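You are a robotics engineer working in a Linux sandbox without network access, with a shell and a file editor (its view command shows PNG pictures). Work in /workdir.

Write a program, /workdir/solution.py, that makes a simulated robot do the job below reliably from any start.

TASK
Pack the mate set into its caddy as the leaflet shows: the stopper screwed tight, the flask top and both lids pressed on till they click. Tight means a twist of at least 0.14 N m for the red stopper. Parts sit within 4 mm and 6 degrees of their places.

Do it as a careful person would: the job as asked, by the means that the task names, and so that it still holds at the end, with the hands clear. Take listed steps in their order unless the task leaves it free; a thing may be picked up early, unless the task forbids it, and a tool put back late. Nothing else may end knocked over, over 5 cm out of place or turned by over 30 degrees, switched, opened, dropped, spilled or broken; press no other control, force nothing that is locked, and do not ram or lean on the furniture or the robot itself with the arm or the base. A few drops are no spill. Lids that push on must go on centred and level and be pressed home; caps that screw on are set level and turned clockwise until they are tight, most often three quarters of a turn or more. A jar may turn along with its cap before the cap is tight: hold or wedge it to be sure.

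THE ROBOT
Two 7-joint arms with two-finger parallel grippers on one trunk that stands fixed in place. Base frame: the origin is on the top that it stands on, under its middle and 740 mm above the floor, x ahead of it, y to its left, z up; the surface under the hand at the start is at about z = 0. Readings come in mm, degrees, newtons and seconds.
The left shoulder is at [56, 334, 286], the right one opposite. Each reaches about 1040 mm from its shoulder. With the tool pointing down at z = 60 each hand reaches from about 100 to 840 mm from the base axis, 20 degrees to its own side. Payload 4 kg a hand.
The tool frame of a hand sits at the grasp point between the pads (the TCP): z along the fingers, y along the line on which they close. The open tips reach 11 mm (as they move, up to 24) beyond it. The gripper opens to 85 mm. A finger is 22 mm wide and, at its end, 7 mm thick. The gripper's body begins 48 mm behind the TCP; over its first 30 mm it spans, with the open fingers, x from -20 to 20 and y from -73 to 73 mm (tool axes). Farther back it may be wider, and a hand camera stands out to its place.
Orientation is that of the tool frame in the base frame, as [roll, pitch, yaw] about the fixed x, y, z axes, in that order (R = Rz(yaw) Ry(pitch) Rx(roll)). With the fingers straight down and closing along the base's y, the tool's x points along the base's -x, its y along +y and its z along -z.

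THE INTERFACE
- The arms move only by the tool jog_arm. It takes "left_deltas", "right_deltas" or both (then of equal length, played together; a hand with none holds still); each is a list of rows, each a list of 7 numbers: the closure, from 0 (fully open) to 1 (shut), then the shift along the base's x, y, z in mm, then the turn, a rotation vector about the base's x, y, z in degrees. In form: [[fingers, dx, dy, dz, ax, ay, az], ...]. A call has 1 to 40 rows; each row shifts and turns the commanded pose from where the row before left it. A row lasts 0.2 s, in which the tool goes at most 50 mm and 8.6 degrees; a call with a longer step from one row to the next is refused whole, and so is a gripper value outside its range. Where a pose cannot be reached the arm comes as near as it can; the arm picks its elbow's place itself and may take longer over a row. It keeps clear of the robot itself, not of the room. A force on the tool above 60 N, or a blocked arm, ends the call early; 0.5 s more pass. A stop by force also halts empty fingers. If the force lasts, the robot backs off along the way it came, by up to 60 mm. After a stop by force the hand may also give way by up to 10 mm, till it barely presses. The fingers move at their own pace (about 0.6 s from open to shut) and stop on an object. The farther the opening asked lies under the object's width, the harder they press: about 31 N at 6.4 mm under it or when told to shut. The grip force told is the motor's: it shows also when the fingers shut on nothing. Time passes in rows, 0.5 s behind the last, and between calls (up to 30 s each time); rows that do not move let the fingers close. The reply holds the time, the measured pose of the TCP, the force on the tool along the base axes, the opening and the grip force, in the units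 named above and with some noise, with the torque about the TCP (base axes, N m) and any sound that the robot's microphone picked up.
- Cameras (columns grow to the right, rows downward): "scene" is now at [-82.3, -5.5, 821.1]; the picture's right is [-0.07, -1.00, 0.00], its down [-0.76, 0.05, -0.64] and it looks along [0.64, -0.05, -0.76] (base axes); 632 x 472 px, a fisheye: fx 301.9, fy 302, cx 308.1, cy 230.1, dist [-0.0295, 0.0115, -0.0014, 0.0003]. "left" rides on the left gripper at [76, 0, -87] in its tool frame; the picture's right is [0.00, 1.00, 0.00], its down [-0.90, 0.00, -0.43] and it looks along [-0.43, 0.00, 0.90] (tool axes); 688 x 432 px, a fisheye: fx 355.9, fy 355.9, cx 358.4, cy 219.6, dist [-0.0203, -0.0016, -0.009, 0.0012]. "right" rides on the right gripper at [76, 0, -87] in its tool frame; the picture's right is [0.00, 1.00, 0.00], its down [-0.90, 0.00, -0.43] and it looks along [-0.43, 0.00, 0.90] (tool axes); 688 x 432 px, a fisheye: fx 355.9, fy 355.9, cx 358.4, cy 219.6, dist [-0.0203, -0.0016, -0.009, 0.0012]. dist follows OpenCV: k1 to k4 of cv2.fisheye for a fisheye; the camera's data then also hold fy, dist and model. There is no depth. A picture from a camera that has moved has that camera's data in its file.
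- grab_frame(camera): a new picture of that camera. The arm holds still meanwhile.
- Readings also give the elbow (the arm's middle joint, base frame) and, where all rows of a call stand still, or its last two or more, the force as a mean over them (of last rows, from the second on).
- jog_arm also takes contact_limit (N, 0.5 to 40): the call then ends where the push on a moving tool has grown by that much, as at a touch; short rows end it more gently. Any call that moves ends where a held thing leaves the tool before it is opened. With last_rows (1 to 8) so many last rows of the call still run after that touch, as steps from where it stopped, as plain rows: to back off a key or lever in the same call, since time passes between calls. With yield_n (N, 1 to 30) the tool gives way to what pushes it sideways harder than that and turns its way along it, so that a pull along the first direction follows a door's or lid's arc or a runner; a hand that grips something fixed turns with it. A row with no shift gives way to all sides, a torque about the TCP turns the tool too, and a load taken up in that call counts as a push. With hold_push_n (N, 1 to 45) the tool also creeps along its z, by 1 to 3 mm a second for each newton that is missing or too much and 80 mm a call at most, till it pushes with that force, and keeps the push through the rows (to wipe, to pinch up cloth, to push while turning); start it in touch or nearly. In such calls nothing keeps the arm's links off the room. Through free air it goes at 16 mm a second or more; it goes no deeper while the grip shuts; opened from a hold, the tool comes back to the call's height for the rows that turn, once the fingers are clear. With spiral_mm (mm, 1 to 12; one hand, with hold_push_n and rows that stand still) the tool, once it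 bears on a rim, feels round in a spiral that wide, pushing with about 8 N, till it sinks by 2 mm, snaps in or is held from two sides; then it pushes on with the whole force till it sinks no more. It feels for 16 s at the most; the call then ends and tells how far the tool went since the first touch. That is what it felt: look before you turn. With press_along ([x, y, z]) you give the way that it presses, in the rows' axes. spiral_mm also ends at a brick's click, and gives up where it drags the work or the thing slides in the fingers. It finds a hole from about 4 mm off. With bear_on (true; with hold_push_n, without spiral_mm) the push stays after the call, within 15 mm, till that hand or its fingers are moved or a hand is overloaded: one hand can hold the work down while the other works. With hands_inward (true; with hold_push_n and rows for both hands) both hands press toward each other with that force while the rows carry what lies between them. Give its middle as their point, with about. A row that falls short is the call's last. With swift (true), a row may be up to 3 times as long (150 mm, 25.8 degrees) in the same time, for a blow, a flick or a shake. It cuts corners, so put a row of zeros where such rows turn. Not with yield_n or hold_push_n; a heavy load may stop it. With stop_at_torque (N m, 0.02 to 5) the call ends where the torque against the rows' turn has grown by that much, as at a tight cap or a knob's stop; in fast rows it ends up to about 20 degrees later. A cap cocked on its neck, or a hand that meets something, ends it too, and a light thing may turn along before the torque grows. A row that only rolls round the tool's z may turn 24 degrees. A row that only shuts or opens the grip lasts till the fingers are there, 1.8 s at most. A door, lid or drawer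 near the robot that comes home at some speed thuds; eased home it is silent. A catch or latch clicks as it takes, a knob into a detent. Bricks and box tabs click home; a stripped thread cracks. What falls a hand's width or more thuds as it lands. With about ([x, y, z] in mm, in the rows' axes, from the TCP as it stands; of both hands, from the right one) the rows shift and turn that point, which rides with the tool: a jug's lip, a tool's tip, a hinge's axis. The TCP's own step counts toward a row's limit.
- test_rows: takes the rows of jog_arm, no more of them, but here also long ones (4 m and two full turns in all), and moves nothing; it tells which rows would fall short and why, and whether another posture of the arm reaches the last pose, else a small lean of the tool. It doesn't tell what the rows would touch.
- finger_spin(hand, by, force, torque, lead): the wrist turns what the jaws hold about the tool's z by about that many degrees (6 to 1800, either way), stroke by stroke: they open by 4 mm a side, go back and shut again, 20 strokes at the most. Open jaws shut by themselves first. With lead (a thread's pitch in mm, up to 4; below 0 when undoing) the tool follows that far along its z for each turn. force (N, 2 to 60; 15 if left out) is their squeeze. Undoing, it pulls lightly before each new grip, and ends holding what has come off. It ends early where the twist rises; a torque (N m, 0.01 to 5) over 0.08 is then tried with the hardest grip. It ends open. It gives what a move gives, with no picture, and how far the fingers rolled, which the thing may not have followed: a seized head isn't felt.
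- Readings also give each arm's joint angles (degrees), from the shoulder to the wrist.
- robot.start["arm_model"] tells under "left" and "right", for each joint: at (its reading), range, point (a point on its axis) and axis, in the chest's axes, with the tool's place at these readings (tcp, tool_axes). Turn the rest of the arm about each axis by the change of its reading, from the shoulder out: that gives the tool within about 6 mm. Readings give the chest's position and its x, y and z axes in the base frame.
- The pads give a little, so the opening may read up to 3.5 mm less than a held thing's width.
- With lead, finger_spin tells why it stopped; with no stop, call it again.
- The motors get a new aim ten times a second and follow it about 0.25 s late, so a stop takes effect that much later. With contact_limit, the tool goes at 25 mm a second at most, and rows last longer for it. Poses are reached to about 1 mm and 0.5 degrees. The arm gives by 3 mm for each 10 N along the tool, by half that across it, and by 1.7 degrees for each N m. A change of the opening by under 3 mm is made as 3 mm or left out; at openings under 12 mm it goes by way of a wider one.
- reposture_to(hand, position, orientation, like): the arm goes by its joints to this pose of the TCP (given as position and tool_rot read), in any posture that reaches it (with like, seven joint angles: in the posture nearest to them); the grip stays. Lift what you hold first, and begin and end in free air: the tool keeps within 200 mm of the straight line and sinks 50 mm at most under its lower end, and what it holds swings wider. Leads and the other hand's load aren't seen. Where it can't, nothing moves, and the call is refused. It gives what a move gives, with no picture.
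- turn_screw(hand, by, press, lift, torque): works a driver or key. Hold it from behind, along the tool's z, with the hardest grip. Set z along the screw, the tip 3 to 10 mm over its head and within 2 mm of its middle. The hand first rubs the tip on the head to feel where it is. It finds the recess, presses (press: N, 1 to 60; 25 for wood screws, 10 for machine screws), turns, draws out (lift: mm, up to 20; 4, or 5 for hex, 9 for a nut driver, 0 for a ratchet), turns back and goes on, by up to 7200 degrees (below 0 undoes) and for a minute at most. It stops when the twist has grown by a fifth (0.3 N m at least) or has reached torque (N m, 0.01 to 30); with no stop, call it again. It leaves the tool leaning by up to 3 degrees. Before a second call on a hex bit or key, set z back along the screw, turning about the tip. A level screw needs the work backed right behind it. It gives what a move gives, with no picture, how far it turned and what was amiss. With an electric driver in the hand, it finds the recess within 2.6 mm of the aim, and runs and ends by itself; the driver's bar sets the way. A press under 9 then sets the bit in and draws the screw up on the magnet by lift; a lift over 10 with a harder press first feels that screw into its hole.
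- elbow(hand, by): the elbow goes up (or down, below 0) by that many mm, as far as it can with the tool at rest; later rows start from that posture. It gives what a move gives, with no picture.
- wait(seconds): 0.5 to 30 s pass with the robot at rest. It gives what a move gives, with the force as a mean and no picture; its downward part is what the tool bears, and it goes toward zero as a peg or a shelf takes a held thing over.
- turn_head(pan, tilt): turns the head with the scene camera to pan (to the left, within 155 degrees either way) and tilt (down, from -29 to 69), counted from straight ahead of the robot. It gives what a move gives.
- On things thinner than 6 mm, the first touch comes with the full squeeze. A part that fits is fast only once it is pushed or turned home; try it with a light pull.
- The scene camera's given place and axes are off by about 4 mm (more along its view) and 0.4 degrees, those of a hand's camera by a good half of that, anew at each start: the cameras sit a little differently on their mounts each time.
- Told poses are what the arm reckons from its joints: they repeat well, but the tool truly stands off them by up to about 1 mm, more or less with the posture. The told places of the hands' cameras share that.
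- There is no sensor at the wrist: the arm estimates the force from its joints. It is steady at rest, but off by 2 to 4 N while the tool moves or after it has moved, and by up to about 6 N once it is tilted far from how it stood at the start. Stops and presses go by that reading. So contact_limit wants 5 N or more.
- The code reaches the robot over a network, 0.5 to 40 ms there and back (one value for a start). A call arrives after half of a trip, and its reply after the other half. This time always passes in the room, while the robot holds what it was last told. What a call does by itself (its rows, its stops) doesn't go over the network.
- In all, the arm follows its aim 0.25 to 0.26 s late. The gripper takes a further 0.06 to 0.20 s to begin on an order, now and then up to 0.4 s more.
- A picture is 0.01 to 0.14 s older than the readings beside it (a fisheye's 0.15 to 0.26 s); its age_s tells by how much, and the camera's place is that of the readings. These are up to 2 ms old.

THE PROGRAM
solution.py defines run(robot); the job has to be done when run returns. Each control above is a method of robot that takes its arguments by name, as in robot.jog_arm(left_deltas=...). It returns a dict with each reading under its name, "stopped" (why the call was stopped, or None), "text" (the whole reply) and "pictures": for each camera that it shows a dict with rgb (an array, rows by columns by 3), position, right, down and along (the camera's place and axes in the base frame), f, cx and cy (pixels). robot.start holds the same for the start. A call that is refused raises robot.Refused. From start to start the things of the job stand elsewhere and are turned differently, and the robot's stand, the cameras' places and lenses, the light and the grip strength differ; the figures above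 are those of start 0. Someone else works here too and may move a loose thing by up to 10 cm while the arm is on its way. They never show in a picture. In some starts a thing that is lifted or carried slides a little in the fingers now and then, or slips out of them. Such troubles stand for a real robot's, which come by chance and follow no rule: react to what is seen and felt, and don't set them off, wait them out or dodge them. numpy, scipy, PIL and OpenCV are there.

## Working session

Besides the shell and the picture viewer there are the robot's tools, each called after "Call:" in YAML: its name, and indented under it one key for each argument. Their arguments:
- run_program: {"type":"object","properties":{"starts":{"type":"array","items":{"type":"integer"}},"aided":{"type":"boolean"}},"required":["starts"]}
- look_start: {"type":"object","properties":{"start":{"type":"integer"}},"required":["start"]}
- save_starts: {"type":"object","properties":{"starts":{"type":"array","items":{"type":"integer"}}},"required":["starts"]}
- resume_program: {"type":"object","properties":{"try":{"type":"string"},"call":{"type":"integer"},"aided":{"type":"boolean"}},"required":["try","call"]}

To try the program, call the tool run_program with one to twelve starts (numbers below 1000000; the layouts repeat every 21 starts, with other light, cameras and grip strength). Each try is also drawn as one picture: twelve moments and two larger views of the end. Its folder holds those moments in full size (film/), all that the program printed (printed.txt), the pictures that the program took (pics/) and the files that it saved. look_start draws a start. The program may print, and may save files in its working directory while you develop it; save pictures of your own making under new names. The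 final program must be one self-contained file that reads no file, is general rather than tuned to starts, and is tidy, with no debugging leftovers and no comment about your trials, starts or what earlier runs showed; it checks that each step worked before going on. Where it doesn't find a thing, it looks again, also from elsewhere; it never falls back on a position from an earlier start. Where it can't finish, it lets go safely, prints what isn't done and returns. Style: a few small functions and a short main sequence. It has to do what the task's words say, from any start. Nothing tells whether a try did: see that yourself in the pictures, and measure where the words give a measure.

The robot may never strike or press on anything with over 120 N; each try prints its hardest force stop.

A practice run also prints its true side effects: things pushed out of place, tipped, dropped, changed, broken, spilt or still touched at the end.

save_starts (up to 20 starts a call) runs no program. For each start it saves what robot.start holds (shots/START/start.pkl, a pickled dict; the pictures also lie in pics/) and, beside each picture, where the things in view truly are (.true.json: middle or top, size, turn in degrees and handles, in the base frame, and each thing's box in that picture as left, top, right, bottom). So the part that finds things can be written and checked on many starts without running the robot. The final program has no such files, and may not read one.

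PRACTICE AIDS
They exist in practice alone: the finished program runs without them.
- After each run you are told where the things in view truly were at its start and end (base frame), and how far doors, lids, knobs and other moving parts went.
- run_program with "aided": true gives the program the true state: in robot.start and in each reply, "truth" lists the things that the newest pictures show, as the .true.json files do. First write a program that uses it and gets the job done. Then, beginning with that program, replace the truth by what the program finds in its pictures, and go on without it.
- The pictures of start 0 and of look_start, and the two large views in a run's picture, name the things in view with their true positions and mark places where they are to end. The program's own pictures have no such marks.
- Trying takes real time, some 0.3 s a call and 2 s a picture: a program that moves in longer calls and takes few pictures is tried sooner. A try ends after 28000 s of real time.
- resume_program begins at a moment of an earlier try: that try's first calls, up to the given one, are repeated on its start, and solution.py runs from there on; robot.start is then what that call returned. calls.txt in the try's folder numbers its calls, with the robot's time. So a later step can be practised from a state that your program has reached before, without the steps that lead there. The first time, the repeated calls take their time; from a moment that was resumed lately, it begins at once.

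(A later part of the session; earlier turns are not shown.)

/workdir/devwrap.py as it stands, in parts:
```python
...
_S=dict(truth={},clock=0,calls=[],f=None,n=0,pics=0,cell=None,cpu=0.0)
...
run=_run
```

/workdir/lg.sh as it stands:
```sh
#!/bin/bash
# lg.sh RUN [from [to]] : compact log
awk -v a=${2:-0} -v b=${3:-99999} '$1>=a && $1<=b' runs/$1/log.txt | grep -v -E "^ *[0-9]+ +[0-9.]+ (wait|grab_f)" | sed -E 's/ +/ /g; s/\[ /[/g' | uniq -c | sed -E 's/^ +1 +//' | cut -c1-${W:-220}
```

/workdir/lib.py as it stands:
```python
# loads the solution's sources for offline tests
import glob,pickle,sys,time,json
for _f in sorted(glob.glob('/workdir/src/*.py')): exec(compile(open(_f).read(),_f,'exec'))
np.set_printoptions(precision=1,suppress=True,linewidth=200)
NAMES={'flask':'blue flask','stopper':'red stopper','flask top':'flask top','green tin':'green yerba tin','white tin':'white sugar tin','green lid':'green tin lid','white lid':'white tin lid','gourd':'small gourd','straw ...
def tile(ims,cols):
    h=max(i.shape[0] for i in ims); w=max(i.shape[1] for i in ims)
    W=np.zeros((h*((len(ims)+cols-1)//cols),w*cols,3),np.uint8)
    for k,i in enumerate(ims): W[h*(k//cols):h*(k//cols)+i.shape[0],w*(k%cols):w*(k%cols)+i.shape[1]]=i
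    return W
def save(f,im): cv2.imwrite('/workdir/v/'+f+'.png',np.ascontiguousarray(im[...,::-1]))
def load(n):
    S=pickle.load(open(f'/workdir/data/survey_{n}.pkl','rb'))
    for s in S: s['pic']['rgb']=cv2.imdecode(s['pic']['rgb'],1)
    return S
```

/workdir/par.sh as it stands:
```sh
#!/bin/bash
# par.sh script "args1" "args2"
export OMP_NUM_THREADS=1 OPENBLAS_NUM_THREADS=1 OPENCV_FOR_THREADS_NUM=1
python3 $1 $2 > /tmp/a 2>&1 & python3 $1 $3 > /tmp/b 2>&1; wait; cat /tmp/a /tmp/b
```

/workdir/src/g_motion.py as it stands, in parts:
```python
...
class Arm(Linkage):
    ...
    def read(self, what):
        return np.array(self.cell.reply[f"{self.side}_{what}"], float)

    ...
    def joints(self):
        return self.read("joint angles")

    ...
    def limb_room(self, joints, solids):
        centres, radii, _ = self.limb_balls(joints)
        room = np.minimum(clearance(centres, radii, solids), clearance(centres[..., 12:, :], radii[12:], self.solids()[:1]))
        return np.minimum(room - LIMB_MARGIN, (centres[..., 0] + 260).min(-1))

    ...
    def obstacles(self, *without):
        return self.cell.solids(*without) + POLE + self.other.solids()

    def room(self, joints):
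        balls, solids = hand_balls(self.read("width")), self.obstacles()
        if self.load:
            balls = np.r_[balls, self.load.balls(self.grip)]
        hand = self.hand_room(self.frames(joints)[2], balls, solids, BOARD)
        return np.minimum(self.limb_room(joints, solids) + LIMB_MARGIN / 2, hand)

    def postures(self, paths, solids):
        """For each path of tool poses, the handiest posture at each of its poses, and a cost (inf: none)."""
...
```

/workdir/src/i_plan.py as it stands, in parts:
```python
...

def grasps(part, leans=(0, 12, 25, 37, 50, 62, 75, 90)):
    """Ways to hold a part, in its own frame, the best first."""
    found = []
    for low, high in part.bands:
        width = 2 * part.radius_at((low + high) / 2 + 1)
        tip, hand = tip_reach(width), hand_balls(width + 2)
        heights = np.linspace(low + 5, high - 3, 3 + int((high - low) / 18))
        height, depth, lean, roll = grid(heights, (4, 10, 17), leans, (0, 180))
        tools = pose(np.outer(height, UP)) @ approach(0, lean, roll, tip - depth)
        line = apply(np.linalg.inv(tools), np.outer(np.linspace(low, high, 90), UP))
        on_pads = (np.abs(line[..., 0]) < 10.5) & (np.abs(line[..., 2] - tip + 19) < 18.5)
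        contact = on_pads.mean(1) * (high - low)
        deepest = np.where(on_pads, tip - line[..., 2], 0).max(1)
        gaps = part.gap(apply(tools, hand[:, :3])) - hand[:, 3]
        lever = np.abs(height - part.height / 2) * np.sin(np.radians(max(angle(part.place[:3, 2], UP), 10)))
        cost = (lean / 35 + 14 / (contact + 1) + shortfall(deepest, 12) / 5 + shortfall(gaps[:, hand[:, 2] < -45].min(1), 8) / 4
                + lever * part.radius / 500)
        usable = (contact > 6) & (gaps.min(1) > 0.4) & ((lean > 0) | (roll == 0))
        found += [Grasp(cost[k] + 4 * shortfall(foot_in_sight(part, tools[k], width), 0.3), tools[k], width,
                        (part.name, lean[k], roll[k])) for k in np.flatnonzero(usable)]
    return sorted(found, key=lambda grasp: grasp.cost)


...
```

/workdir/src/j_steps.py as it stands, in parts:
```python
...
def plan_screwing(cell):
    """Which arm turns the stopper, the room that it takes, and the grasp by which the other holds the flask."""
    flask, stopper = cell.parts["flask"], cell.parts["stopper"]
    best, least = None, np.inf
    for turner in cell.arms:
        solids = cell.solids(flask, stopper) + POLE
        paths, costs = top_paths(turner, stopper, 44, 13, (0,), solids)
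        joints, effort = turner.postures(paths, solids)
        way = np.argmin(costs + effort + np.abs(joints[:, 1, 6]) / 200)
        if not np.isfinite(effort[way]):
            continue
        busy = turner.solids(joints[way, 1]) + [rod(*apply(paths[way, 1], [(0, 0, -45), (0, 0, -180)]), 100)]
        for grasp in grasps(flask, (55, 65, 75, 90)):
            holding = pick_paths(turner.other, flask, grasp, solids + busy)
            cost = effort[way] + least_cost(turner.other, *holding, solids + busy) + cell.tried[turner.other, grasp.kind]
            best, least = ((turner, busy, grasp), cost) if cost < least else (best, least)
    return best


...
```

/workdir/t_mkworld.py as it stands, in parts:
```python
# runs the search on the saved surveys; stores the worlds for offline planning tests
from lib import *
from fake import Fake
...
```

```bash
cd /workdir
./lg.sh 019_start4 175 200 | grep -v -E "finds no way|repost|jog_ar" | head -20; ./lg.sh 019_start14 | grep -v -E "finds no way|repost|jog_ar| v1 share" | head -70; nproc; free -m
```

```text
187 467.3 search flask v4 [0.21, 0.21, 0.21, 0.2] [306.4 -98.1 30.8] T92 err[-33.6 -35.1 -64.2] t0 (0.2s)
187 467.3 plan_screwing NONE (2.5s)
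187 467.3 SETBACK the flask can't be held while the stopper is turned
187 467.3 plan_screwing NONE (2.5s)
187 467.3 SETBACK the flask can't be held while the stopper is turned
187 467.3 plan_screwing NONE (2.5s)
187 467.3 SETBACK the flask can't be held while the stopper is turned
187 467.3 plan_screwing NONE (2.5s)
187 467.3 SETBACK the flask can't be held while the stopper is turned
187 467.3 plan_screwing NONE (2.5s)
187 467.3 SETBACK the flask can't be held while the stopper is turned
187 467.3 plan_screwing NONE (2.5s)
187 467.3 SETBACK the flask can't be held while the stopper is turned
187 467.3 plan_screwing NONE (2.6s)
187 467.3 SETBACK the flask can't be held while the stopper is turned
3 5.3 turn_h survey 
8 39.1 search leaflet v2 [0.27, 0.26, 0.25, 0.24] [251.5 181.9 132.5] T0 err[-1.5 -172.1 -0.5] t0 (0.4s)
8 39.1 search leaflet v2 [0.27, 0.26, 0.25, 0.24] [251.5 181.9 132.5] T0 err[-1.5 -172.1 -0.5] t0 (0.4s)
8 39.1 search caddy v2 [0.64, 0.47, 0.37, 0.37] [535.5 290.5 23. ] T0 err[1.5 -0.5 0. ] t0 (0.4s)
8 39.1 search stopper v2 [0.4, 0.39, 0.34, 0.33] [596.6 -40.7 26.7] T22 err[-4.4 9.3 3.7] t0 (0.2s)
8 39.1 search green lid v2 [0.61, 0.53, 0.42, 0.4] [630.7 717.9 17.7] T7 err[4.7 -0.1 -2.3] t15 (0.2s)
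8 39.1 search flask v2 [0.39, 0.39, 0.26, 0.25] [414.3 -89.7 90.7] T16 err[15.3 4.3 -0.3] t0 (0.1s)
8 39.1 search green tin v2 [0.59, 0.36, 0.35, 0.34] [435.8 435.3 57.1] T2 err[-0.2 3.3 7.1] t0 (0.1s)
8 39.1 search gourd v2 [0.4, 0.37, 0.36, 0.33] [448.2 96.3 47.5] T2 err[1.2 6.3 0.5] t0 (0.2s)
8 39.1 search white lid v2 [0.61, 0.53, 0.51, 0.46] [589.5 512.3 18.6] T9 err[6.5 -2.7 -3.4] t0 (0.2s)
8 39.1 search white tin v2 [0.61, 0.58, 0.44, 0.39] [432.2 698.2 48.4] T2 err[4.2 0.2 -2.6] t0 (0.2s)
8 39.1 search flask top v2 [0.33, 0.28, 0.28, 0.28] [587.7 511.7 42.3] T75 err[90.7 576.7 7.3] t0 (0.2s)
8 39.1 search brush v2 [0.51, 0.38, 0.38, 0.37] [456.7 636.6 77. ] T2 err[8.7 -0.4 -6. ] t3 (0.2s)
8 39.1 search straw v2 [0.48, 0.38, 0.37, 0.33] [452.6 577.5 87.1] T2 err[7.6 -2.5 -4.9] t0 (0.2s)
21 93.2 search caddy v2 [0.59, 0.43, 0.35, 0.33] [533.9 288.9 23. ] T0 err[-0.1 -2.1 0. ] t0 (0.6s)
21 93.2 identify caddy True [533.8 289.7 25.7] T0 err[-0.2 -1.3 2.7] t0 share 0.54 like 0.63 (1.5s)
24 102.7 fit caddy v3 share 0.98 [534.1 290.3 23. ] T0 err[0.1 -0.7 0. ] t0 mount [0.4 -1.9 -1.8] [0.13, -0.03, -0.19] (0.3s)
38 130.3 search caddy v2 [0.56, 0.4, 0.35, 0.33] [533.8 289.5 23. ] T0 err[-0.2 -1.5 0. ] t0 (0.6s)
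38 130.3 identify caddy False [534.1 290.3 23. ] T0 err[0.1 -0.7 0. ] t0 share 0.29 like 0.56 (1.5s)
38 130.3 SETBACK the caddy isn't where it was
55 161.4 search caddy v3 [0.76, 0.53, 0.43, 0.42] [535. 292.5 23. ] T0 err[1. 1.5 0. ] t0 (0.7s)
66 181.0 search caddy v2 [0.61, 0.46, 0.39, 0.36] [535.4 292.2 23. ] T0 err[1.4 1.2 0. ] t0 (0.6s)
66 181.0 identify caddy True [533.7 290.9 23.6] T0 err[-0.3 -0.1 0.6] t0 share 0.81 like 0.62 (1.6s)
69 190.4 fit caddy v3 share 0.97 [535.3 290.2 22.5] T0 err[1.3 -0.8 -0.5] t0 mount [1.2 -1.1 0.9] [0.07, -0.05, 0.13] (0.3s)
69 190.4 plan_move flask left (np.int64(0), np.int64(0)) h126 cost 2.1 (0.3s)
85 224.8 search flask v2 [0.49, 0.38, 0.33, 0.33] [398.1 -93.6 85. ] T2 err[-0.9 0.4 -6. ] t0 (0.4s)
85 224.8 identify flask True [398.2 -94.1 89.5] T0 err[-0.8 -0.1 -1.5] t0 share 0.93 like 0.53 (1.2s)
85 224.8 plan_move flask left (np.int64(0), np.int64(0)) h126 cost 1.9 (0.3s)
89 229.7 fit flask v3 share 0.87 [398.7 -93.6 91.6] T0 err[-0.3 0.4 0.6] t0 (0.2s)
95 238.0 measure_grip flask share 0.52 grip [1.7 0.2 142.6] was [-0.3 0. 125.7] tilted 1.3 [398.4 -93.5 124.7] T1 err[-0.6 0.5 10.7] t0 (0.5s)
101 245.1 measure_grip flask share 0.61 grip [0.4 0. 160.4] was [1.7 0.2 142.6] tilted 0.8 [643.5 282.6 146.2] T1 err[-0.5 -0.4 4.2] t2 (0.5s)
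104 247.6 measure_grip flask share 0.97 grip [-0.4 -0. 164.4] was [1.7 0.2 142.6] tilted 1.2 [642.2 282.1 132.1] T0 err[0.2 0.1 0.1] t1 (0.5s)
104 247.6 fit caddy v2 share 1.00 [534.3 290.4 22.8] T0 err[0.3 -0.6 -0.2] t0 (0.2s)
110 256.5 plan_move stopper left (np.int64(0), np.int64(0)) h38 cost 2.2 (0.6s)
118 270.5 search stopper v2 [0.72, 0.5, 0.46, 0.43] [600.9 -51.5 21.9] T5 err[-0.1 -1.5 -1.1] t0 (0.3s)
118 270.5 identify stopper True [600.5 -50.5 21.6] T1 err[-0.5 -0.5 -1.4] t0 share 0.78 like 0.70 (0.7s)
118 270.5 plan_move stopper left (np.int64(0), np.int64(0)) h38 cost 2.2 (0.5s)
122 275.4 fit stopper v3 share 0.76 [600.3 -50.4 21.6] T1 err[-0.7 -0.4 -1.4] t0 (0.1s)
128 283.5 measure_grip stopper share 0.84 grip [-1.1 0.1 39.1] was [-0.2 0. 38.5] tilted 0.2 [599.5 -50.3 70.4] T0 err[-1.5 -0.3 -1.6] t0 (0.2s)
133 289.9 measure_grip stopper share 0.81 grip [-1.1 0.3 39.3] was [-1.1 0.1 39.1] tilted 0.2 [641.4 283.6 226.3] T0 err[-1.6 -1.4 -1.7] t1 (0.2s)
136 292.4 measure_grip stopper share 0.88 grip [-1.1 0.1 39.4] was [-1.1 0.1 39.1] tilted 0.4 [641.7 282.1 199.9] T0 err[-1.3 -0.9 -2.1] t1 (0.2s)
136 292.4 fit caddy v2 share 0.93 [534.1 290.7 23.1] T0 err[0.1 -0.3 0.1] t0 (0.2s)
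136 292.4 fit flask v2 share 0.91 [641.3 282.4 95. ] T0 err[-0.7 -0.6 -0. ] t0 (0.2s)
142 299.9 plan_screwing turner left (np.int64(90), np.int64(0)) h84 (1.3s)
156 325.0 search flask v2 [0.38, 0.28, 0.27, 0.27] [659.3 287.8 92.1] T10 err[16.3 4.8 -2.9] t0 (0.4s)
156 325.0 identify flask False [641.3 282.4 95. ] T0 err[-1.7 -0.6 -0. ] t0 share 0.90 like 0.08 (1.1s)
156 325.0 SETBACK the flask isn't where it was
172 352.3 search flask v3 [0.47, 0.33, 0.28, 0.28] [653.6 314.4 87.4] T8 err[10.6 31.4 -7.6] t0 (0.3s)
172 352.3 plan_screwing turner left (np.int64(55), np.int64(180)) h80 (1.1s)
185 374.8 search flask v2 [0.35, 0.3, 0.29, 0.28] [659.2 279.3 94.3] T9 err[16.2 -3.7 -0.7] t0 (0.4s)
185 374.8 identify flask False [653.6 314.4 87.4] T8 err[10.6 31.4 -7.6] t0 share 0.13 like 0.20 (1.1s)
185 374.8 SETBACK the flask isn't where it was
202 397.1 search flask v3 [0.51, 0.47, 0.35, 0.27] [650.7 310.7 87.7] T10 err[7.7 27.7 -7.3] t0 (0.3s)
202 397.1 plan_screwing turner left (np.int64(55), np.int64(180)) h80 (1.1s)
214 417.6 search flask v2 [0.34, 0.29, 0.28, 0.27] [659.9 282.6 88.7] T7 err[16.9 -0.4 -6.3] t0 (0.3s)
214 417.6 identify flask False [650.7 310.7 87.7] T10 err[7.7 27.7 -7.3] t0 share 0.20 like 0.10 (1.0s)
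214 417.6 SETBACK the flask isn't where it was
231 439.9 search flask v3 [0.54, 0.46, 0.29, 0.27] [653. 312.3 85.5] T12 err[10. 29.3 -9.5] t0 (0.3s)
231 439.9 plan_screwing turner left (np.int64(55), np.int64(180)) h90 (1.1s)
243 460.4 search flask v2 [0.3, 0.3, 0.3, 0.28] [690.4 277. 36.3] T85 err[47.4 -6. -58.7] t0 (0.3s)
243 460.4 identify flask False [653. 312.3 85.5] T12 err[10. 29.3 -9.5] t0 share 0.20 like 0.10 (1.2s)
243 460.4 SETBACK the flask isn't where it was
260 482.8 search flask v3 [0.53, 0.46, 0.36, 0.29] [654.3 318.7 84.8] T13 err[11.3 35.7 -10.2] t0 (0.3s)
260 482.8 plan_screwing turner left (np.int64(55), np.int64(180)) h90 (1.1s)
273 508.8 search flask v2 [0.34, 0.31, 0.29, 0.29] [652. 284. 90.5] T2 err[9. 1. -4.5] t0 (0.4s)
273 508.8 identify flask False [654.3 318.7 84.8] T13 err[11.3 35.7 -10.2] t0 share 0.20 like 0.22 (1.1s)
273 508.8 SETBACK the flask isn't where it was
290 536.2 search flask v3 [0.48, 0.47, 0.29, 0.28] [650.2 312.4 84.3] T9 err[7.2 29.4 -10.7] t0 (0.3s)
290 536.2 plan_screwing turner left (np.int64(65), np.int64(180)) h102 (1.1s)
304 558.5 search flask v2 [0.31, 0.3, 0.28, 0.27] [692.8 321. 33.2] T88 err[49.8 38. -61.8] t0 (0.3s)
2
               total        used        free      shared  buff/cache   available
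Mem:            3984         317        3716          13         148        3667
Swap:              0           0           0
```

View /workdir/runs/019_start14/film.png

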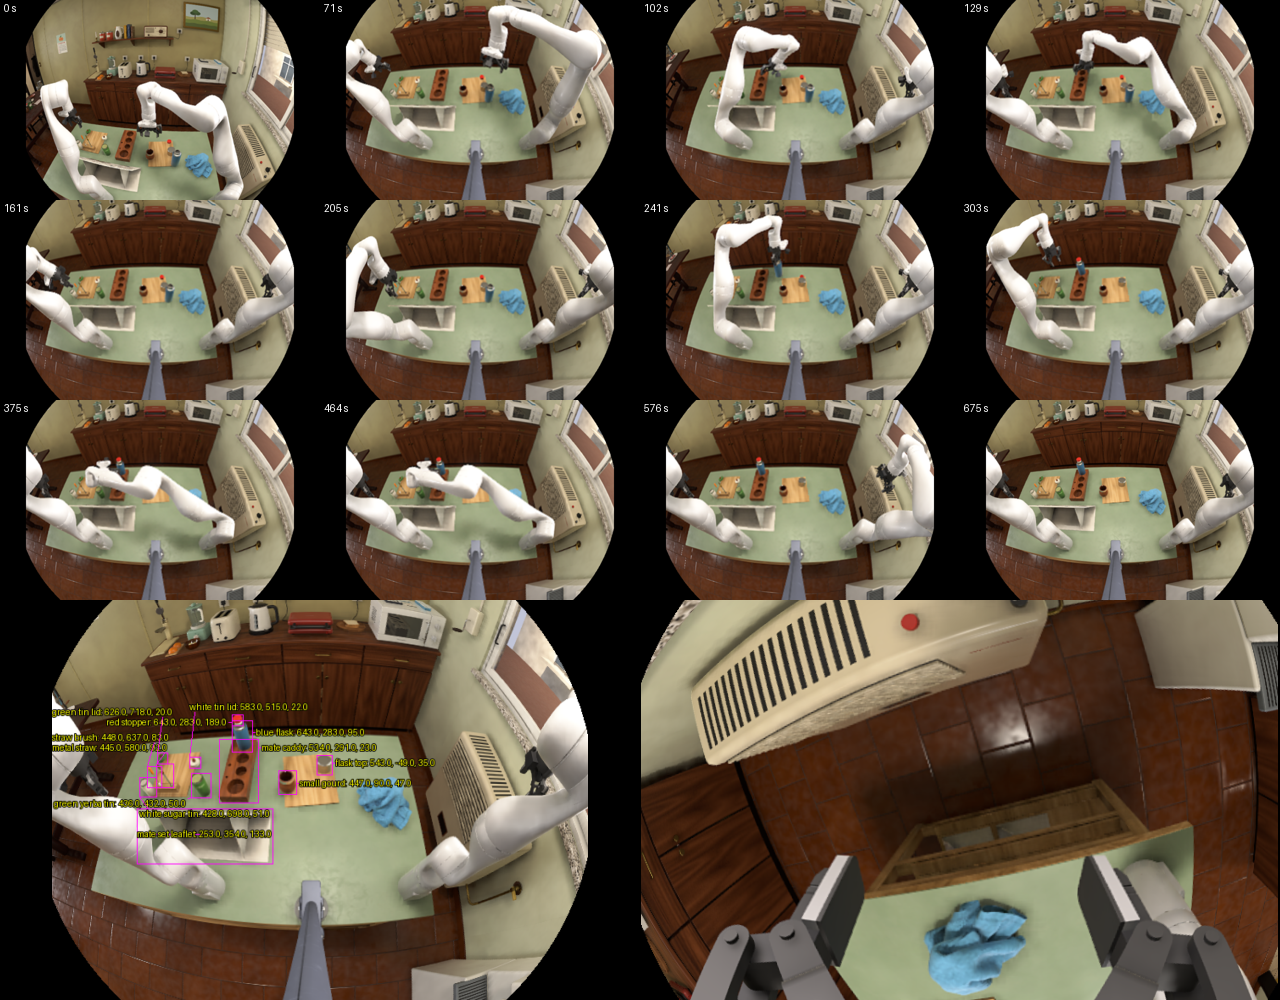

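```bash
cd /workdir && W=200 ./lg.sh 019_start14 86 110 | grep -v " v1 share"; python3 - <<'E'
import pickle
st,C=pickle.load(open('runs/019_start14/calls.pkl','rb'))
last=None
for i,(n,kw,r) in enumerate(C,1):
    if isinstance(r,dict) and r.get('pictures'):
        for t in r['truth']:
            if t['name']=='flask top' and t['centre']!=last: print(i,r['clock'],t['centre'],t['yaw']); last=t['centre']
print(C[92][2]['text'][:1500]); print([k for k in C[92][2]])
print([(i,r['pictures'].keys()) for i,(n,kw,r) in enumerate(C[:20],1) if r['pictures']])
E
ls runs/019_start14/pics | grep png | head -12
```

```text
86 227.6 jog_ar move>pick>reach_for>fingers l p[408.6 -95.3 243.3] F[-1.4 -1.9 0. ] w76.4
87 228.7 repost pick>reach_for>go>travel l p[397.4 -94.3 208.9] F[1.2 -0.6 1.2] w76.4 q[52 36 0 74 0 70 79]
89 229.7 fit flask v3 share 0.87 [398.7 -93.6 91.6] T0 err[-0.3 0.4 0.6] t0 (0.2s)
90 231.1 jog_ar move>pick>reach_for>slide l p[398.7 -94.2 185.7] F[2. -0.4 -0.6] w76.4
91 233.8 jog_ar move>pick>reach_for>slide l p[398.3 -93.3 134.6] F[0.9 -0.8 -2.3] w76.4
92 235.3 jog_ar move>pick>reach_for>fingers l p[398.4 -93.4 134.8] F[1.1 -0.5 -2.4] w57.7
93 237.0 jog_ar pack>move>pick>slide l p[398.5 -93.4 184.5] F[-0.7 -0.4 -2.5] w57.7
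95 238.0 measure_grip flask share 0.52 grip [1.7 0.2 142.6] was [-0.3 0. 125.7] tilted 1.3 [398.4 -93.5 124.7] T1 err[-0.6 0.5 10.7] t0 (0.5s)
96 240.0 repost insert>carry>go>travel l p[512.9 4.3 198.2] F[-1.8 -1.8 -0.5] w57.7 q[36 38 0 72 1 70 81]
97 241.4 repost insert>carry>go>travel l p[597.3 131.7 213.1] F[0. -3.3 -2.4] w57.7 q[20 40 -2 66 2 74 82]
98 242.7 repost insert>carry>go>travel l p[643.8 281. 227.8] F[-0.1 -1. -2.7] w49.3 q[6 42 1 60 0 79 85]
99 244.1 jog_ar move>insert>line_up>slide l p[643.1 280.5 224.1] F[-0.1 -1.1 -2.4] w49.3
101 245.1 measure_grip flask share 0.61 grip [0.4 0. 160.4] was [1.7 0.2 142.6] tilted 0.8 [643.5 282.6 146.2] T1 err[-0.5 -0.4 4.2] t2 (0.5s)
102 246.6 jog_ar move>insert>line_up>slide l p[642.4 281.2 213.9] F[0.8 -1.2 -1.3] w49.3
104 247.6 measure_grip flask share 0.97 grip [-0.4 -0. 164.4] was [1.7 0.2 142.6] tilted 1.2 [642.2 282.1 132.1] T0 err[0.2 0.1 0.1] t1 (0.5s)
104 247.6 fit caddy v2 share 1.00 [534.3 290.4 22.8] T0 err[0.3 -0.6 -0.2] t0 (0.2s)
105 249.2 jog_ar move>insert>line_up>slide l p[642.3 282.2 212.9] F[0.7 -0.7 -2.4] w49.3
106 252.3 jog_ar move>insert>lower>feel l p[642.1 282.4 177. ] F[-0.5 -0.3 -2.1] w49.3 STOP stopped in row 12 (left hand): the force on the tool changed by as much as was asked; the commanded pose now
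107 253.6 jog_ar move>insert>let_go>fingers l p[642.1 282.4 177. ] F[-0.3 -0.4 -0.2] w61.9
108 255.5 jog_ar move>insert>let_go>slide l p[641.7 282.6 251.9] F[-0.8 -2.4 1.4] w61.9
110 256.5 plan_move stopper left (np.int64(0), np.int64(0)) h38 cost 2.2 (0.6s)
000_left.png
000_right.png
000_scene.png
006_scene.png
010_left.png
023_left.png
027_left.png
031_left.png
045_right.png
049_right.png
055_right.png
058_right.pngTraceback (most recent call last):
  File "<stdin>", line 7, in <module>
KeyError: 'clock'
```

```bash
cd /workdir && python3 - <<'E'
import pickle
st,C=pickle.load(open('runs/019_start14/calls.pkl','rb'))
last=None
for i,(n,kw,r) in enumerate(C,1):
    if isinstance(r,dict) and r.get('pictures'):
        for t in r['truth']:
            if t['name']=='flask top' and t['centre']!=last: print(i,t['centre'],t['yaw']); last=t['centre']
print(C[92][2]['text'][:1800]); print([k for k in C[92][2]])
print([(i,list(r['pictures']), [k for k in r]) for i,(n,kw,r) in enumerate(C[:20],1) if r['pictures']][:2]); print(C[4][2]['pictures'])
E
head -8 runs/019_start14/calls.txt; cat runs/019_start14/pics/010_left.json
```

```text
5 [497.0, -65.0, 35.0] 27.0
101 [543.0, -49.0, 35.0] -22.0
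clock: 237.0
left_position: [398.5, -93.4, 184.5]
left_tool_rot: [-179.8, -0.1, -131.1]
left_wrist_force: [-0.7, -0.4, -2.5]
left_torque: [0.19, -0.02, -0.25]
left_width: 57.7
left_grasp_force: 27.7
left_joint angles: [50.4, 37.1, -1.4, 76.9, 0.9, 65.8, 79.2]
left_elbow: [226.0, 138.0, 622.0]
right_position: [226.0, -615.8, 372.7]
right_tool_rot: [170.1, 0.8, 33.1]
right_wrist_force: [0.2, 2.4, -2.5]
right_torque: [-0.52, 0.02, 0.07]
right_width: 85.1
right_grasp_force: 0.0
right_joint angles: [-55.1, -5.0, 4.2, 100.0, 0.8, 75.1, 92.4]
right_elbow: [34.9, -303.0, 705.1]
left joints allow a turn about the tool's z of: [130.0, -290.0]
chest position: [0.0, -0.3, 285.8]
chest axes: [[1.0, 0.0, 0.0], [0.0, 1.0, 0.0], [0.0, 0.0, 1.0]]
head pan, tilt: [0.0, 57.9]
['stopped', 'text', 'clock', 'left_position', 'left_tool_rot', 'left_wrist_force', 'left_torque', 'left_width', 'left_grasp_force', 'left_joint angles', 'left_elbow', 'right_position', 'right_tool_rot', 'right_wrist_force', 'right_torque', 'right_width', 'right_grasp_force', 'right_joint angles', 'right_elbow', "left joints allow a turn about the tool's z of", 'chest position', 'chest axes', 'head pan, tilt', 'truth', 'pictures']
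[(5, ['scene'], ['stopped', 'text', 'taken', 'truth', 'pictures']), (8, ['left'], ['stopped', 'text', 'taken', 'truth', 'pictures'])]
{'scene': {'position': array([-90.4,  -0. , 810.8]), 'right': array([-2.e-04, -1.e+00,  0.e+00]), 'down': array([-8.470e-01,  2.000e-04, -5.316e-01]), 'along': array([ 5.316e-01, -1.000e-04, -8.470e-01]), 'f': 301.9, 'cx': 308.1, 'cy': 230.1, 'fy': 302.0, 'dist': array([-0.0295,  0.0115, -0.0014,  0.0003]), 'model': 'fisheye', 'age_s': 0.244, 'rgb': 0}}
1 1.4 s jog_arm
2 2.7 s jog_arm
3 5.3 s turn_head
4 6.3 s wait
5 6.3 s grab_frame
6 38.1 s reposture_to
7 39.1 s wait
8 39.1 s grab_frame
{"position": [344.8, 627.7, 377.3], "right": [-0.0008, 1.0, -0.0014], "down": [0.6988, 0.0016, 0.7153], "along": [0.7153, -0.0004, -0.6988], "f": 355.9, "cx": 358.4, "cy": 219.6, "fy": 355.9, "dist": [-0.0203, -0.0016, -0.009, 0.0012], "model": "fisheye", "age_s": 0.187}
```

```bash
cd /workdir && ./lg.sh sim4 | cut -c1-170 | head -50
```

```text
1 1.3 jog_ar survey>slide l p[515. 314.9 325. ] F[0.2 0.1 -0.2] w85.0
2 2.4 jog_ar survey>slide r p[492.6 -228.9 325. ] F[-0.1 -0.1 0.2] w85.0
3 4.8 repost survey>park>travel l p[418.6 415. 340.9] F[0.2 0.1 -0.2] w85.0 q[-45 16 -49 88 18 87 148]
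4 7.1 repost survey>park>travel l p[322.2 515.1 356.8] F[0.2 0.1 -0.2] w85.0 q[-51 2 -24 96 9 83 148]
5 9.5 repost survey>park>travel l p[225.9 615.2 372.7] F[0.2 0.1 -0.2] w85.0 q[-60 -5 0 100 0 75 148]
6 11.6 repost survey>park>travel r p[403.6 -357.8 340.9] F[-0.1 -0.1 0.2] w85.0 q[-35 9 -42 93 11 82 143]
7 13.8 repost survey>park>travel r p[314.7 -486.7 356.8] F[-0.1 -0.1 0.2] w85.0 q[-48 -3 -21 100 5 80 143]
8 15.9 repost survey>park>travel r p[225.9 -615.6 372.7] F[-0.1 -0.1 0.2] w85.0 q[-60 -5 0 100 0 75 143]
9 16.9 turn_h survey 
12 19.7 repost sweep>look_at>go>travel r p[185.2 -705. 361.7] F[-0.1 -0.1 0.2] w85.0 q[-73 6 0 90 -1 77 148]
13 21.5 repost sweep>look_at>go>travel r p[144.5 -794.5 350.6] F[-0.1 -0.1 0.2] w85.0 q[-81 19 0 75 -2 82 149]
14 23.8 repost sweep>look_at>go>travel r p[103.8 -884. 339.6] F[-0.1 -0.1 0.2] w85.0 q[-87 35 0 52 -3 93 147]
17 33.0 repost sweep>look_at>go>travel r p[-135. -881. 321.3] F[-0.1 -0.1 0.2] w85.0 q[-120 34 0 61 -20 81 17]
20 36.2 repost sweep>look_at>go>travel r p[38.4 -864.5 330.4] F[-0.1 -0.1 0.2] w85.0 q[-99 29 0 65 -11 84 18]
21 38.5 repost sweep>look_at>go>travel r p[211.8 -848. 339.6] F[-0.1 -0.1 0.2] w85.0 q[-75 32 0 57 -3 90 15]
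24 41.9 repost calibrate>look_round>park>travel r p[218.9 -731.7 356.1] F[-0.1 -0.1 0.2] w85.0 q[-70 12 0 84 -2 79 18]
25 43.9 repost calibrate>look_round>park>travel r p[226.1 -615.4 372.7] F[-0.1 -0.1 0.2] w85.0 q[-60 -5 0 100 0 75 15]
26 45.0 jog_ar calibrate>look_round>fingers l p[225.9 615.2 372.7] F[0.2 0.1 -0.2] w85.0
26 45.0 SETBACK the left arm finds no way
27 46.1 jog_ar calibrate>look_round>fingers l p[225.9 615.2 372.7] F[0.2 0.1 -0.2] w85.0
27 46.1 SETBACK the left arm finds no way
28 47.2 jog_ar calibrate>look_round>fingers l p[225.9 615.2 372.7] F[0.2 0.1 -0.2] w85.0
28 47.2 SETBACK the left arm finds no way
29 48.3 jog_ar calibrate>look_round>fingers l p[225.9 615.2 372.7] F[0.2 0.1 -0.2] w85.0
29 48.3 SETBACK the left arm finds no way
30 49.4 jog_ar calibrate>look_round>fingers l p[225.9 615.2 372.7] F[0.2 0.1 -0.2] w85.0
30 49.4 SETBACK the left arm finds no way
31 50.5 jog_ar calibrate>look_round>fingers l p[225.9 615.2 372.7] F[0.2 0.1 -0.2] w85.0
31 50.5 SETBACK the left arm finds no way
32 51.6 jog_ar calibrate>look_round>fingers l p[225.9 615.2 372.7] F[0.2 0.1 -0.2] w85.0
32 51.6 SETBACK the left arm finds no way
33 52.7 jog_ar calibrate>look_round>fingers l p[225.9 615.2 372.7] F[0.2 0.1 -0.2] w85.0
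33 52.7 SETBACK the left arm finds no way
```

```bash
cd /workdir && sed -i "s#^from lib import \*#exec(open('/workdir/lib.py').read())#" sim.py && timeout 550 ./par.sh sim.py "4 13" "14 0"
```

```text
== 4
The mate set is packed.
clock 849 real 22 cpu 20 calls 496 pics 88 MB 133
== 13
The mate set is packed.
clock 844 real 25 cpu 44 calls 489 pics 89 MB 143
/workdir/src/j_steps.py:99: UserWarning: Gimbal lock detected. Setting third angle to zero since it is not possible to uniquely determine all angles.
  arm.go(*put_paths(arm, arm.load, arm.grip, arm.gripped, seat, arm.obstacles()))
<string>:23: UserWarning: Gimbal lock detected. Setting third angle to zero since it is not possible to uniquely determine all angles.
== 14
The mate set is packed.
clock 819 real 22 cpu 20 calls 477 pics 86 MB 133
== 0
The mate set is packed.
clock 972 real 56 cpu 73 calls 537 pics 93 MB 143
```

```bash
cd /workdir && python3 - <<'E'
from ed import *
sub('i',"62, 75, 90))","62, 75, 88))"); sub('j',"(55, 65, 75, 90)","(55, 65, 75, 88)")
E
timeout 570 ./par.sh sim.py "1 2 3 6 7 8" "5 9 10 11 12 15"
```

```text
== 1
The mate set is packed.
clock 883 real 32 cpu 26 calls 496 pics 88 MB 133
== 2
Setback: the right arm finds no way
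Setback: the right arm finds no way
The mate set is packed.
clock 1080 real 72 cpu 94 calls 590 pics 95 MB 135
== 3
The mate set is packed.
clock 952 real 30 cpu 122 calls 515 pics 88 MB 145
== 6
The mate set is packed.
clock 910 real 40 cpu 161 calls 504 pics 87 MB 145
== 7
Setback: the right arm finds no way
The mate set is packed.
clock 865 real 43 cpu 202 calls 493 pics 88 MB 145
== 8
The mate set is packed.
clock 814 real 31 cpu 232 calls 476 pics 86 MB 149
== 5
Setback: the right arm finds no way
Setback: the right arm finds no way
Setback: the right arm finds no way
Setback: the left arm finds no way
Setback: the left arm finds no way
Setback: the left arm finds no way
The mate set is packed.
clock 993 real 97 cpu 91 calls 561 pics 98 MB 133
== 9
The mate set is packed.
clock 898 real 30 cpu 119 calls 499 pics 87 MB 138
short 1
== 10
The mate set is packed.
clock 862 real 45 cpu 161 calls 488 pics 87 MB 138
== 11
The mate set is packed.
clock 936 real 49 cpu 209 calls 532 pics 93 MB 148
== 12
The mate set is packed.
clock 922 real 31 cpu 240 calls 514 pics 88 MB 148
== 15
The mate set is packed.
clock 1043 real 57 cpu 296 calls 586 pics 98 MB 148
```

```bash
cd /workdir && for n in 2 7 5; do echo == $n; grep -B4 SETBACK runs/sim$n/log.txt | grep -v -E "wait|grab" | sed -E 's/ +/ /g; s/F\[[^]]*\]//; s/np.int64//g' | cut -c1-170 | tail -22; done; grep -B3 "OUT OF" runs/sim9/log.txt | cut -c1-200; grep -h -E "plan_move|plan_scr" runs/sim{2,5,15}/log.txt | sed -E 's/ +/ /g; s/np.int64//g' | grep -v "((0), (0))" | cut -c1-100
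```

```text
== 2
 266 564.9 identify white tin [ 77.5 186.9 23.5] T93 share 0.90 like 0.70 (0.0s)
 266 564.9 plan_move white tin right ((50), (180)) h73 cost 2.9 (1.9s)
 267 566.0 jog_ar reach_for>reach_for>g>fingers r p[104.7 159.7 129.2]  w62.0
 267 566.0 SETBACK the right arm finds no way
--
 276 583.1 identify white tin [ 77.5 186.9 23.5] T93 share 0.90 like 0.70 (0.0s)
 276 583.1 plan_move white tin right ((50), (0)) h73 cost 4.1 (3.0s)
 277 584.2 jog_ar reach_for>reach_for>g>fingers r p[104.7 159.7 129.2]  w62.0
 277 584.2 SETBACK the right arm finds no way
== 7
 325 631.2 jog_ar pack>move>pick>slide r p[100.8 194.9 99.8]  w16.0
 327 632.2 measure_grip green lid share 0.90 grip [ 4.4 0. 41.8] was [ 4.4 0. 41.8] tilted 0.0 [105. 196. 72.] T0 (0.0s)
 327 632.2 SETBACK the right arm finds no way
== 5
 243 499.8 identify white tin [-21.3 144. 30. ] T90 share 0.90 like 0.70 (0.0s)
 243 499.8 plan_move white tin right ((62), (180)) h69 cost 3.8 (3.6s)
 244 500.9 jog_ar reach_for>reach_for>g>fingers r p[ 17.2 144. 135.7]  w62.0
 244 500.9 SETBACK the right arm finds no way
--
 253 518.0 identify white tin [-21.3 144. 30. ] T90 share 0.90 like 0.70 (0.0s)
 253 518.0 plan_move white tin right ((62), (0)) h69 cost 5.0 (6.9s)
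 254 519.1 jog_ar reach_for>reach_for>g>fingers r p[ 17.2 144. 135.7]  w62.0
 254 519.1 SETBACK the right arm finds no way
--
 263 536.2 identify white tin [-21.3 144. 30. ] T90 share 0.90 like 0.70 (0.0s)
 263 536.2 plan_move white tin right ((62), (180)) h69 cost 3.8 (6.6s)
 264 537.3 jog_ar reach_for>reach_for>g>fingers r p[ 17.2 144. 135.7]  w62.0
 264 537.3 SETBACK the right arm finds no way
--
 293 605.2 jog_ar pack>move>pick>slide l p[-43.1 160.3 95.9]  w44.0
 295 606.2 measure_grip white tin share 0.90 grip [53.6 0. 47. ] was [53.6 0. 47. ] tilted 0.0 [-21.3 144. 80. ] T90 (0.0s)
 295 606.2 SETBACK the left arm finds no way
 296 607.9 jog_ar recover>slide l p[-43.1 160.3 145.9]  w44.0
 296 607.9 SETBACK the left arm finds no way
 297 609.6 jog_ar recover>slide l p[-43.1 160.3 195.9]  w44.0
 297 609.6 SETBACK the left arm finds no way
   1    0.0 OUT OF REACH [108.  -33.9  76.7  97.7  32.8  91.  146.6] [  59.4    8.7   76.7   97.8   -8.6   80.4 -161.5]
 89 182.9 plan_move flask right ((50), (180)) h78 cost 2.3 (0.3s)
 98 195.6 plan_move flask right ((50), (180)) h78 cost 2.3 (0.3s)
 168 297.1 plan_screwing turner left ((55), (180)) h64 (1.4s)
 200 444.3 plan_move flask top left ((50), (180)) h45 cost 2.1 (1.9s)
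 218 486.5 plan_move flask top left ((50), (180)) h45 cost 2.1 (1.6s)
 251 530.9 plan_move white tin right ((50), (180)) h73 cost 2.9 (3.4s)
 266 564.9 plan_move white tin right ((50), (180)) h73 cost 2.9 (1.9s)
 267 566.0 plan_move white tin right ((50), (180)) h73 cost 2.9 (3.1s)
 276 583.1 plan_move white tin right ((50), (0)) h73 cost 4.1 (3.0s)
 277 584.2 plan_move white tin left ((50), (180)) h73 cost 2.9 (4.9s)
 296 624.5 plan_move white tin left ((50), (180)) h73 cost 2.9 (3.7s)
 328 692.8 plan_move green tin left ((25), (180)) h80 cost 1.4 (2.2s)
 338 706.7 plan_move green tin left ((25), (180)) h80 cost 1.4 (1.2s)
 365 740.9 plan_move green lid left ((37), (180)) h40 cost 3.9 (2.5s)
 378 761.9 plan_move green lid left ((37), (180)) h40 cost 3.9 (2.5s)
 411 809.6 plan_move white lid left ((12), (180)) h42 cost 2.4 (2.4s)
 424 831.5 plan_move white lid left ((12), (180)) h42 cost 2.4 (2.3s)
 456 876.0 plan_move gourd left ((50), (180)) h31 cost 3.2 SPARE [570. 346. 0.] (5.0s)
 465 893.8 plan_move gourd left ((50), (180)) h31 cost 3.2 SPARE [672. 262. 0.] (4.8s)
 554 1019.5 plan_move brush left ((12), (180)) h134 cost 0.8 (0.5s)
 562 1035.9 plan_move brush left ((12), (180)) h134 cost 0.8 (0.4s)
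 81 156.0 plan_move flask right ((50), (180)) h78 cost 2.3 (0.3s)
 90 172.6 plan_move flask right ((50), (180)) h78 cost 2.3 (0.3s)
 153 249.9 plan_screwing turner right ((65), (180)) h65 (2.6s)
 184 397.3 plan_move flask top left ((25), (180)) h46 cost 1.4 (1.6s)
 194 413.3 plan_move flask top left ((25), (180)) h46 cost 1.4 (1.4s)
 226 460.4 plan_move white tin right ((62), (180)) h69 cost 3.8 (6.6s)
 243 499.8 plan_move white tin right ((62), (180)) h69 cost 3.8 (3.6s)
 244 500.9 plan_move white tin right ((62), (180)) h69 cost 3.8 (7.2s)
 253 518.0 plan_move white tin right ((62), (0)) h69 cost 5.0 (6.9s)
 254 519.1 plan_move white tin right ((62), (180)) h69 cost 3.8 (8.7s)
 263 536.2 plan_move white tin right ((62), (180)) h69 cost 3.8 (6.6s)
 264 537.3 plan_move white tin left ((62), (180)) h69 cost 3.8 (7.8s)
 285 589.7 plan_move white tin left ((62), (180)) h69 cost 3.8 (4.6s)
 320 657.9 plan_move white tin left ((12), (180)) h69 cost 0.9 (0.5s)
 346 688.3 plan_move green tin left ((25), (180)) h70 cost 1.2 (1.4s)
 355 706.4 plan_move green tin left ((25), (180)) h70 cost 1.2 (1.0s)
 99 200.7 plan_move flask left ((88), (180)) h72 cost 4.1 SPARE [401.9 149.2 29. ] (8.5s)
 112 230.8 plan_move flask left ((88), (180)) h72 cost 4.1 SPARE [646.7 -97.6 29. ] (6.9s)
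 132 259.6 plan_move flask left ((62), (180)) h89 cost 2.5 (0.5s)
 139 272.2 plan_move flask left ((62), (180)) h89 cost 2.5 (0.5s)
 166 314.3 plan_move stopper left ((75), (180)) h31 cost 4.9 (2.6s)
 177 335.3 plan_move stopper left ((75), (180)) h31 cost 4.9 (2.7s)
 204 373.2 plan_screwing turner right ((65), (180)) h65 (2.3s)
 272 566.6 plan_move white tin left ((75), (0)) h55 cost 4.3 SPARE [378. 58. 0.] (8.3s)
 285 594.9 plan_move white tin left ((75), (0)) h55 cost 4.3 SPARE [378. 58. 0.] (6.6s)
 322 665.0 plan_move white tin right ((12), (180)) h69 cost 0.9 (0.6s)
 348 693.7 plan_move green tin left ((25), (180)) h70 cost 1.2 (1.5s)
 362 724.2 plan_move green tin left ((25), (180)) h70 cost 1.2 (0.8s)
 510 935.6 plan_move straw right ((12), (0)) h134 cost 1.1 (0.5s)
 519 947.7 plan_move straw right ((12), (0)) h134 cost 1.1 (0.6s)
 544 978.4 plan_move brush left ((12), (180)) h140 cost 0.9 (0.6s)
 557 1001.3 plan_move brush left ((12), (180)) h134 cost 0.8 (0.3s)
```

```bash
cd /workdir && cat > t_dbg.py <<'E'
import sys
src=open('sim.py').read().split("if __name__")[0]; exec(src)
_go=Arm.go
def go(self,paths,costs,keep_off=()):
    try: return _go(self,paths,costs,keep_off)
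    except Setback:
        usable=np.flatnonzero(np.isfinite(costs)); joints,effort=self.postures(paths[usable],self.obstacles()); total=costs[usable]+effort
        print(self.side,'here',self.joints.round(),'room',self.room(self.joints[None]),'load',self.load and self.load.name,'usable',len(usable),np.isfinite(total).sum())
        for b in np.argsort(total)[:3]:
            if np.isfinite(total[b]):
                q=joints[b,0]; print('  goal',q.round(),paths[usable[b],0,:3,3],f'cost {total[b]:.1f} room',self.room(q[None]),'limb',self.limb_room(q[None],self.obstacles()))
                print('   plain',self.room(np.linspace(self.joints,q,14)).round())
        raise
Arm.go=go
for n in map(int,sys.argv[1:]):
    W.update(pickle.load(open(f'data/world_{n}.pkl','rb'))); sim=Sim(n); _S.update(logname=f'runs/sim{n}/log.txt',n=0,pics=0,calls=[],clock=0); print('==',n); run(sim)
E
timeout 500 ./par.sh t_dbg.py "2 7" "5" | grep -v Setback
```

```text
== 2
right here [ 74.  31.   0. 106. -30.  37. -96.] room [26.] load None usable 3 3
  goal [ 137.   68.   50.   66.   -6.   77. -106.] [ -4.3 197.6  90.3] cost 1.6 room [39.] limb [37.7]
   plain [ 26.  16.  11.  10. -19. -48. -78. -96. -76. -45. -12.   9.  25.  39.]
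  goal [ 134.   55.   25.   84.   25.   62. -141.] [ -5.8 179.1  88.8] cost 3.3 room [44.4] limb [38.4]
   plain [ 26.  24.  27.  20.  -5. -30. -57. -81. -86. -61. -33.  -6.  23.  44.]
  goal [127.  76.  50.  42. -10. 100. -95.] [ -2.5 215.9  86.9] cost 5.6 room [16.3] limb [14.6]
   plain [ 26.  13.   7.  12. -10. -37. -63. -88. -95. -79. -58. -32.  -6.  16.]
right here [ 74.  31.   0. 106. -30.  37.  84.] room [41.3] load None usable 3 3
  goal [137.  68.  50.  66.  -6.  77.  74.] [ -4.3 197.6  90.3] cost 1.6 room [39.] limb [37.8]
   plain [ 41.  39.  28.  10. -19. -48. -78. -96. -76. -45. -12.   9.  25.  39.]
  goal [134.  55.  25.  84.  25.  62.  39.] [ -5.8 179.1  88.8] cost 3.3 room [44.4] limb [38.4]
   plain [ 41.  45.  33.  20.  -5. -30. -56. -81. -86. -61. -33.  -6.  23.  44.]
  goal [126.  76.  50.  42. -10. 100.  85.] [ -2.5 215.9  86.9] cost 5.4 room [20.4] limb [14.4]
   plain [ 41.  38.  24.  11. -10. -37. -63. -88. -94. -79. -58. -32.  -6.  20.]
The mate set is packed.
clock 1080 real 56 cpu 56 calls 590 pics 95 MB 124
== 7
right here [ 77.  43. -25.  90.  36.  54.  76.] room [7.] load green lid usable 13 13
  goal [ 34.  26.   0.  75.   6.  69. 149.] [531.4 -46.8 303.8] cost 2.8 room [31.5] limb [81.6]
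   plain [ 7. -5. 18. 43. 56. 69. 71. 73. 75. 76. 42. 15. 10. 32.]
  goal [ 24.  36.   0.  57. -12.  89. -78.] [538.3 -50.  303.8] cost 3.1 room [31.3] limb [67.]
   plain [ 7. -7.  8. 32. 52. 62. 63. 64. 65. 66. 38. 15.  9. 31.]
  goal [ 24.  34.   0.  62. -12.  84. -92.] [537.2 -50.6 303.8] cost 3.1 room [31.9] limb [71.7]
   plain [ 7. -8.  5. 31. 53. 64. 65. 66. 68. 69. 39. 15.  9. 32.]
The mate set is packed.
clock 865 real 34 cpu 90 calls 493 pics 88 MB 140
== 5
right here [ 82.  35.   0.  96. -25.  55. -67.] room [29.5] load None usable 3 2
  goal [ 137.   63.   50.   62.  -18.   87. -144.] [-78.4 174.7 110.4] cost 2.7 room [41.8] limb [35.8]
   plain [ 30.  22.   1. -22. -46. -70. -92. -84. -60. -34.  -7.  20.  39.  42.]
  goal [ 131.   76.   80.   49.  -51.  110. -122.] [-63.5 190.1 112.3] cost 3.6 room [41.9] limb [35.9]
   plain [  30.   19.   -0.  -25.  -51.  -77. -102.  -97.  -96.  -93.  -64.  -23.   18.   42.]
right here [ 82.  35.   0.  96. -25.  55. 113.] room [43.4] load None usable 4 2
  goal [137.  63.  50.  62. -18.  87.  36.] [-78.4 174.7 110.4] cost 2.7 room [41.9] limb [35.9]
   plain [ 43.  22.   1. -22. -46. -70. -92. -84. -60. -34.  -7.  20.  39.  42.]
  goal [131.  76.  80.  49. -51. 110.  58.] [-63.5 190.1 112.3] cost 3.5 room [41.8] limb [35.8]
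   plain [  43.   24.   -0.  -25.  -51.  -77. -102.  -97.  -96.  -93.  -64.  -23.   18.   42.]
right here [ 82.  35.   0.  96. -25.  55. -67.] room [29.5] load None usable 3 2
  goal [ 137.   63.   50.   62.  -18.   87. -144.] [-78.4 174.7 110.4] cost 2.7 room [41.8] limb [35.8]
   plain [ 30.  22.   1. -22. -46. -70. -92. -84. -60. -34.  -7.  20.  39.  42.]
  goal [ 131.   76.   80.   49.  -51.  110. -122.] [-63.5 190.1 112.3] cost 3.6 room [41.9] limb [35.9]
   plain [  30.   19.   -0.  -25.  -51.  -77. -102.  -97.  -96.  -93.  -64.  -23.   18.   42.]
left here [ 137.   29.  -25.  137.   42.   51. -151.] room [20.4] load white tin usable 11 1
  goal [  18.   39.    0.  123. -100.   57.  -20.] [416.3 -52.9 165.4] cost 2.0 room [14.6] limb [166.9]
   plain [ 20.  16.  12.  10. -38. -68. -30.  -9. -36. -45. -10.  -8.   9.  15.]
left here [ 135.   19.  -25.  134.   33.   58. -139.] room [49.8] load white tin usable 11 1
  goal [  18.   39.    0.  123. -100.   57.  -20.] [416.3 -52.9 165.4] cost 1.9 room [14.6] limb [166.9]
   plain [ 50.  56.  41.  12. -42. -69. -30. -19. -49. -45.   1.  -8.  19.  15.]
left here [ 134.   11.  -25.  129.   27.   67. -129.] room [52.5] load white tin usable 11 1
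  goal [  18.   39.    0.  123. -100.   57.  -20.] [416.3 -52.9 165.4] cost 1.9 room [14.6] limb [166.9]
   plain [ 53.  62.  50.   8. -48. -70. -33. -28. -50. -39.   3.  -8.  29.  15.]
The mate set is packed.
clock 993 real 79 cpu 79 calls 561 pics 98 MB 132
```

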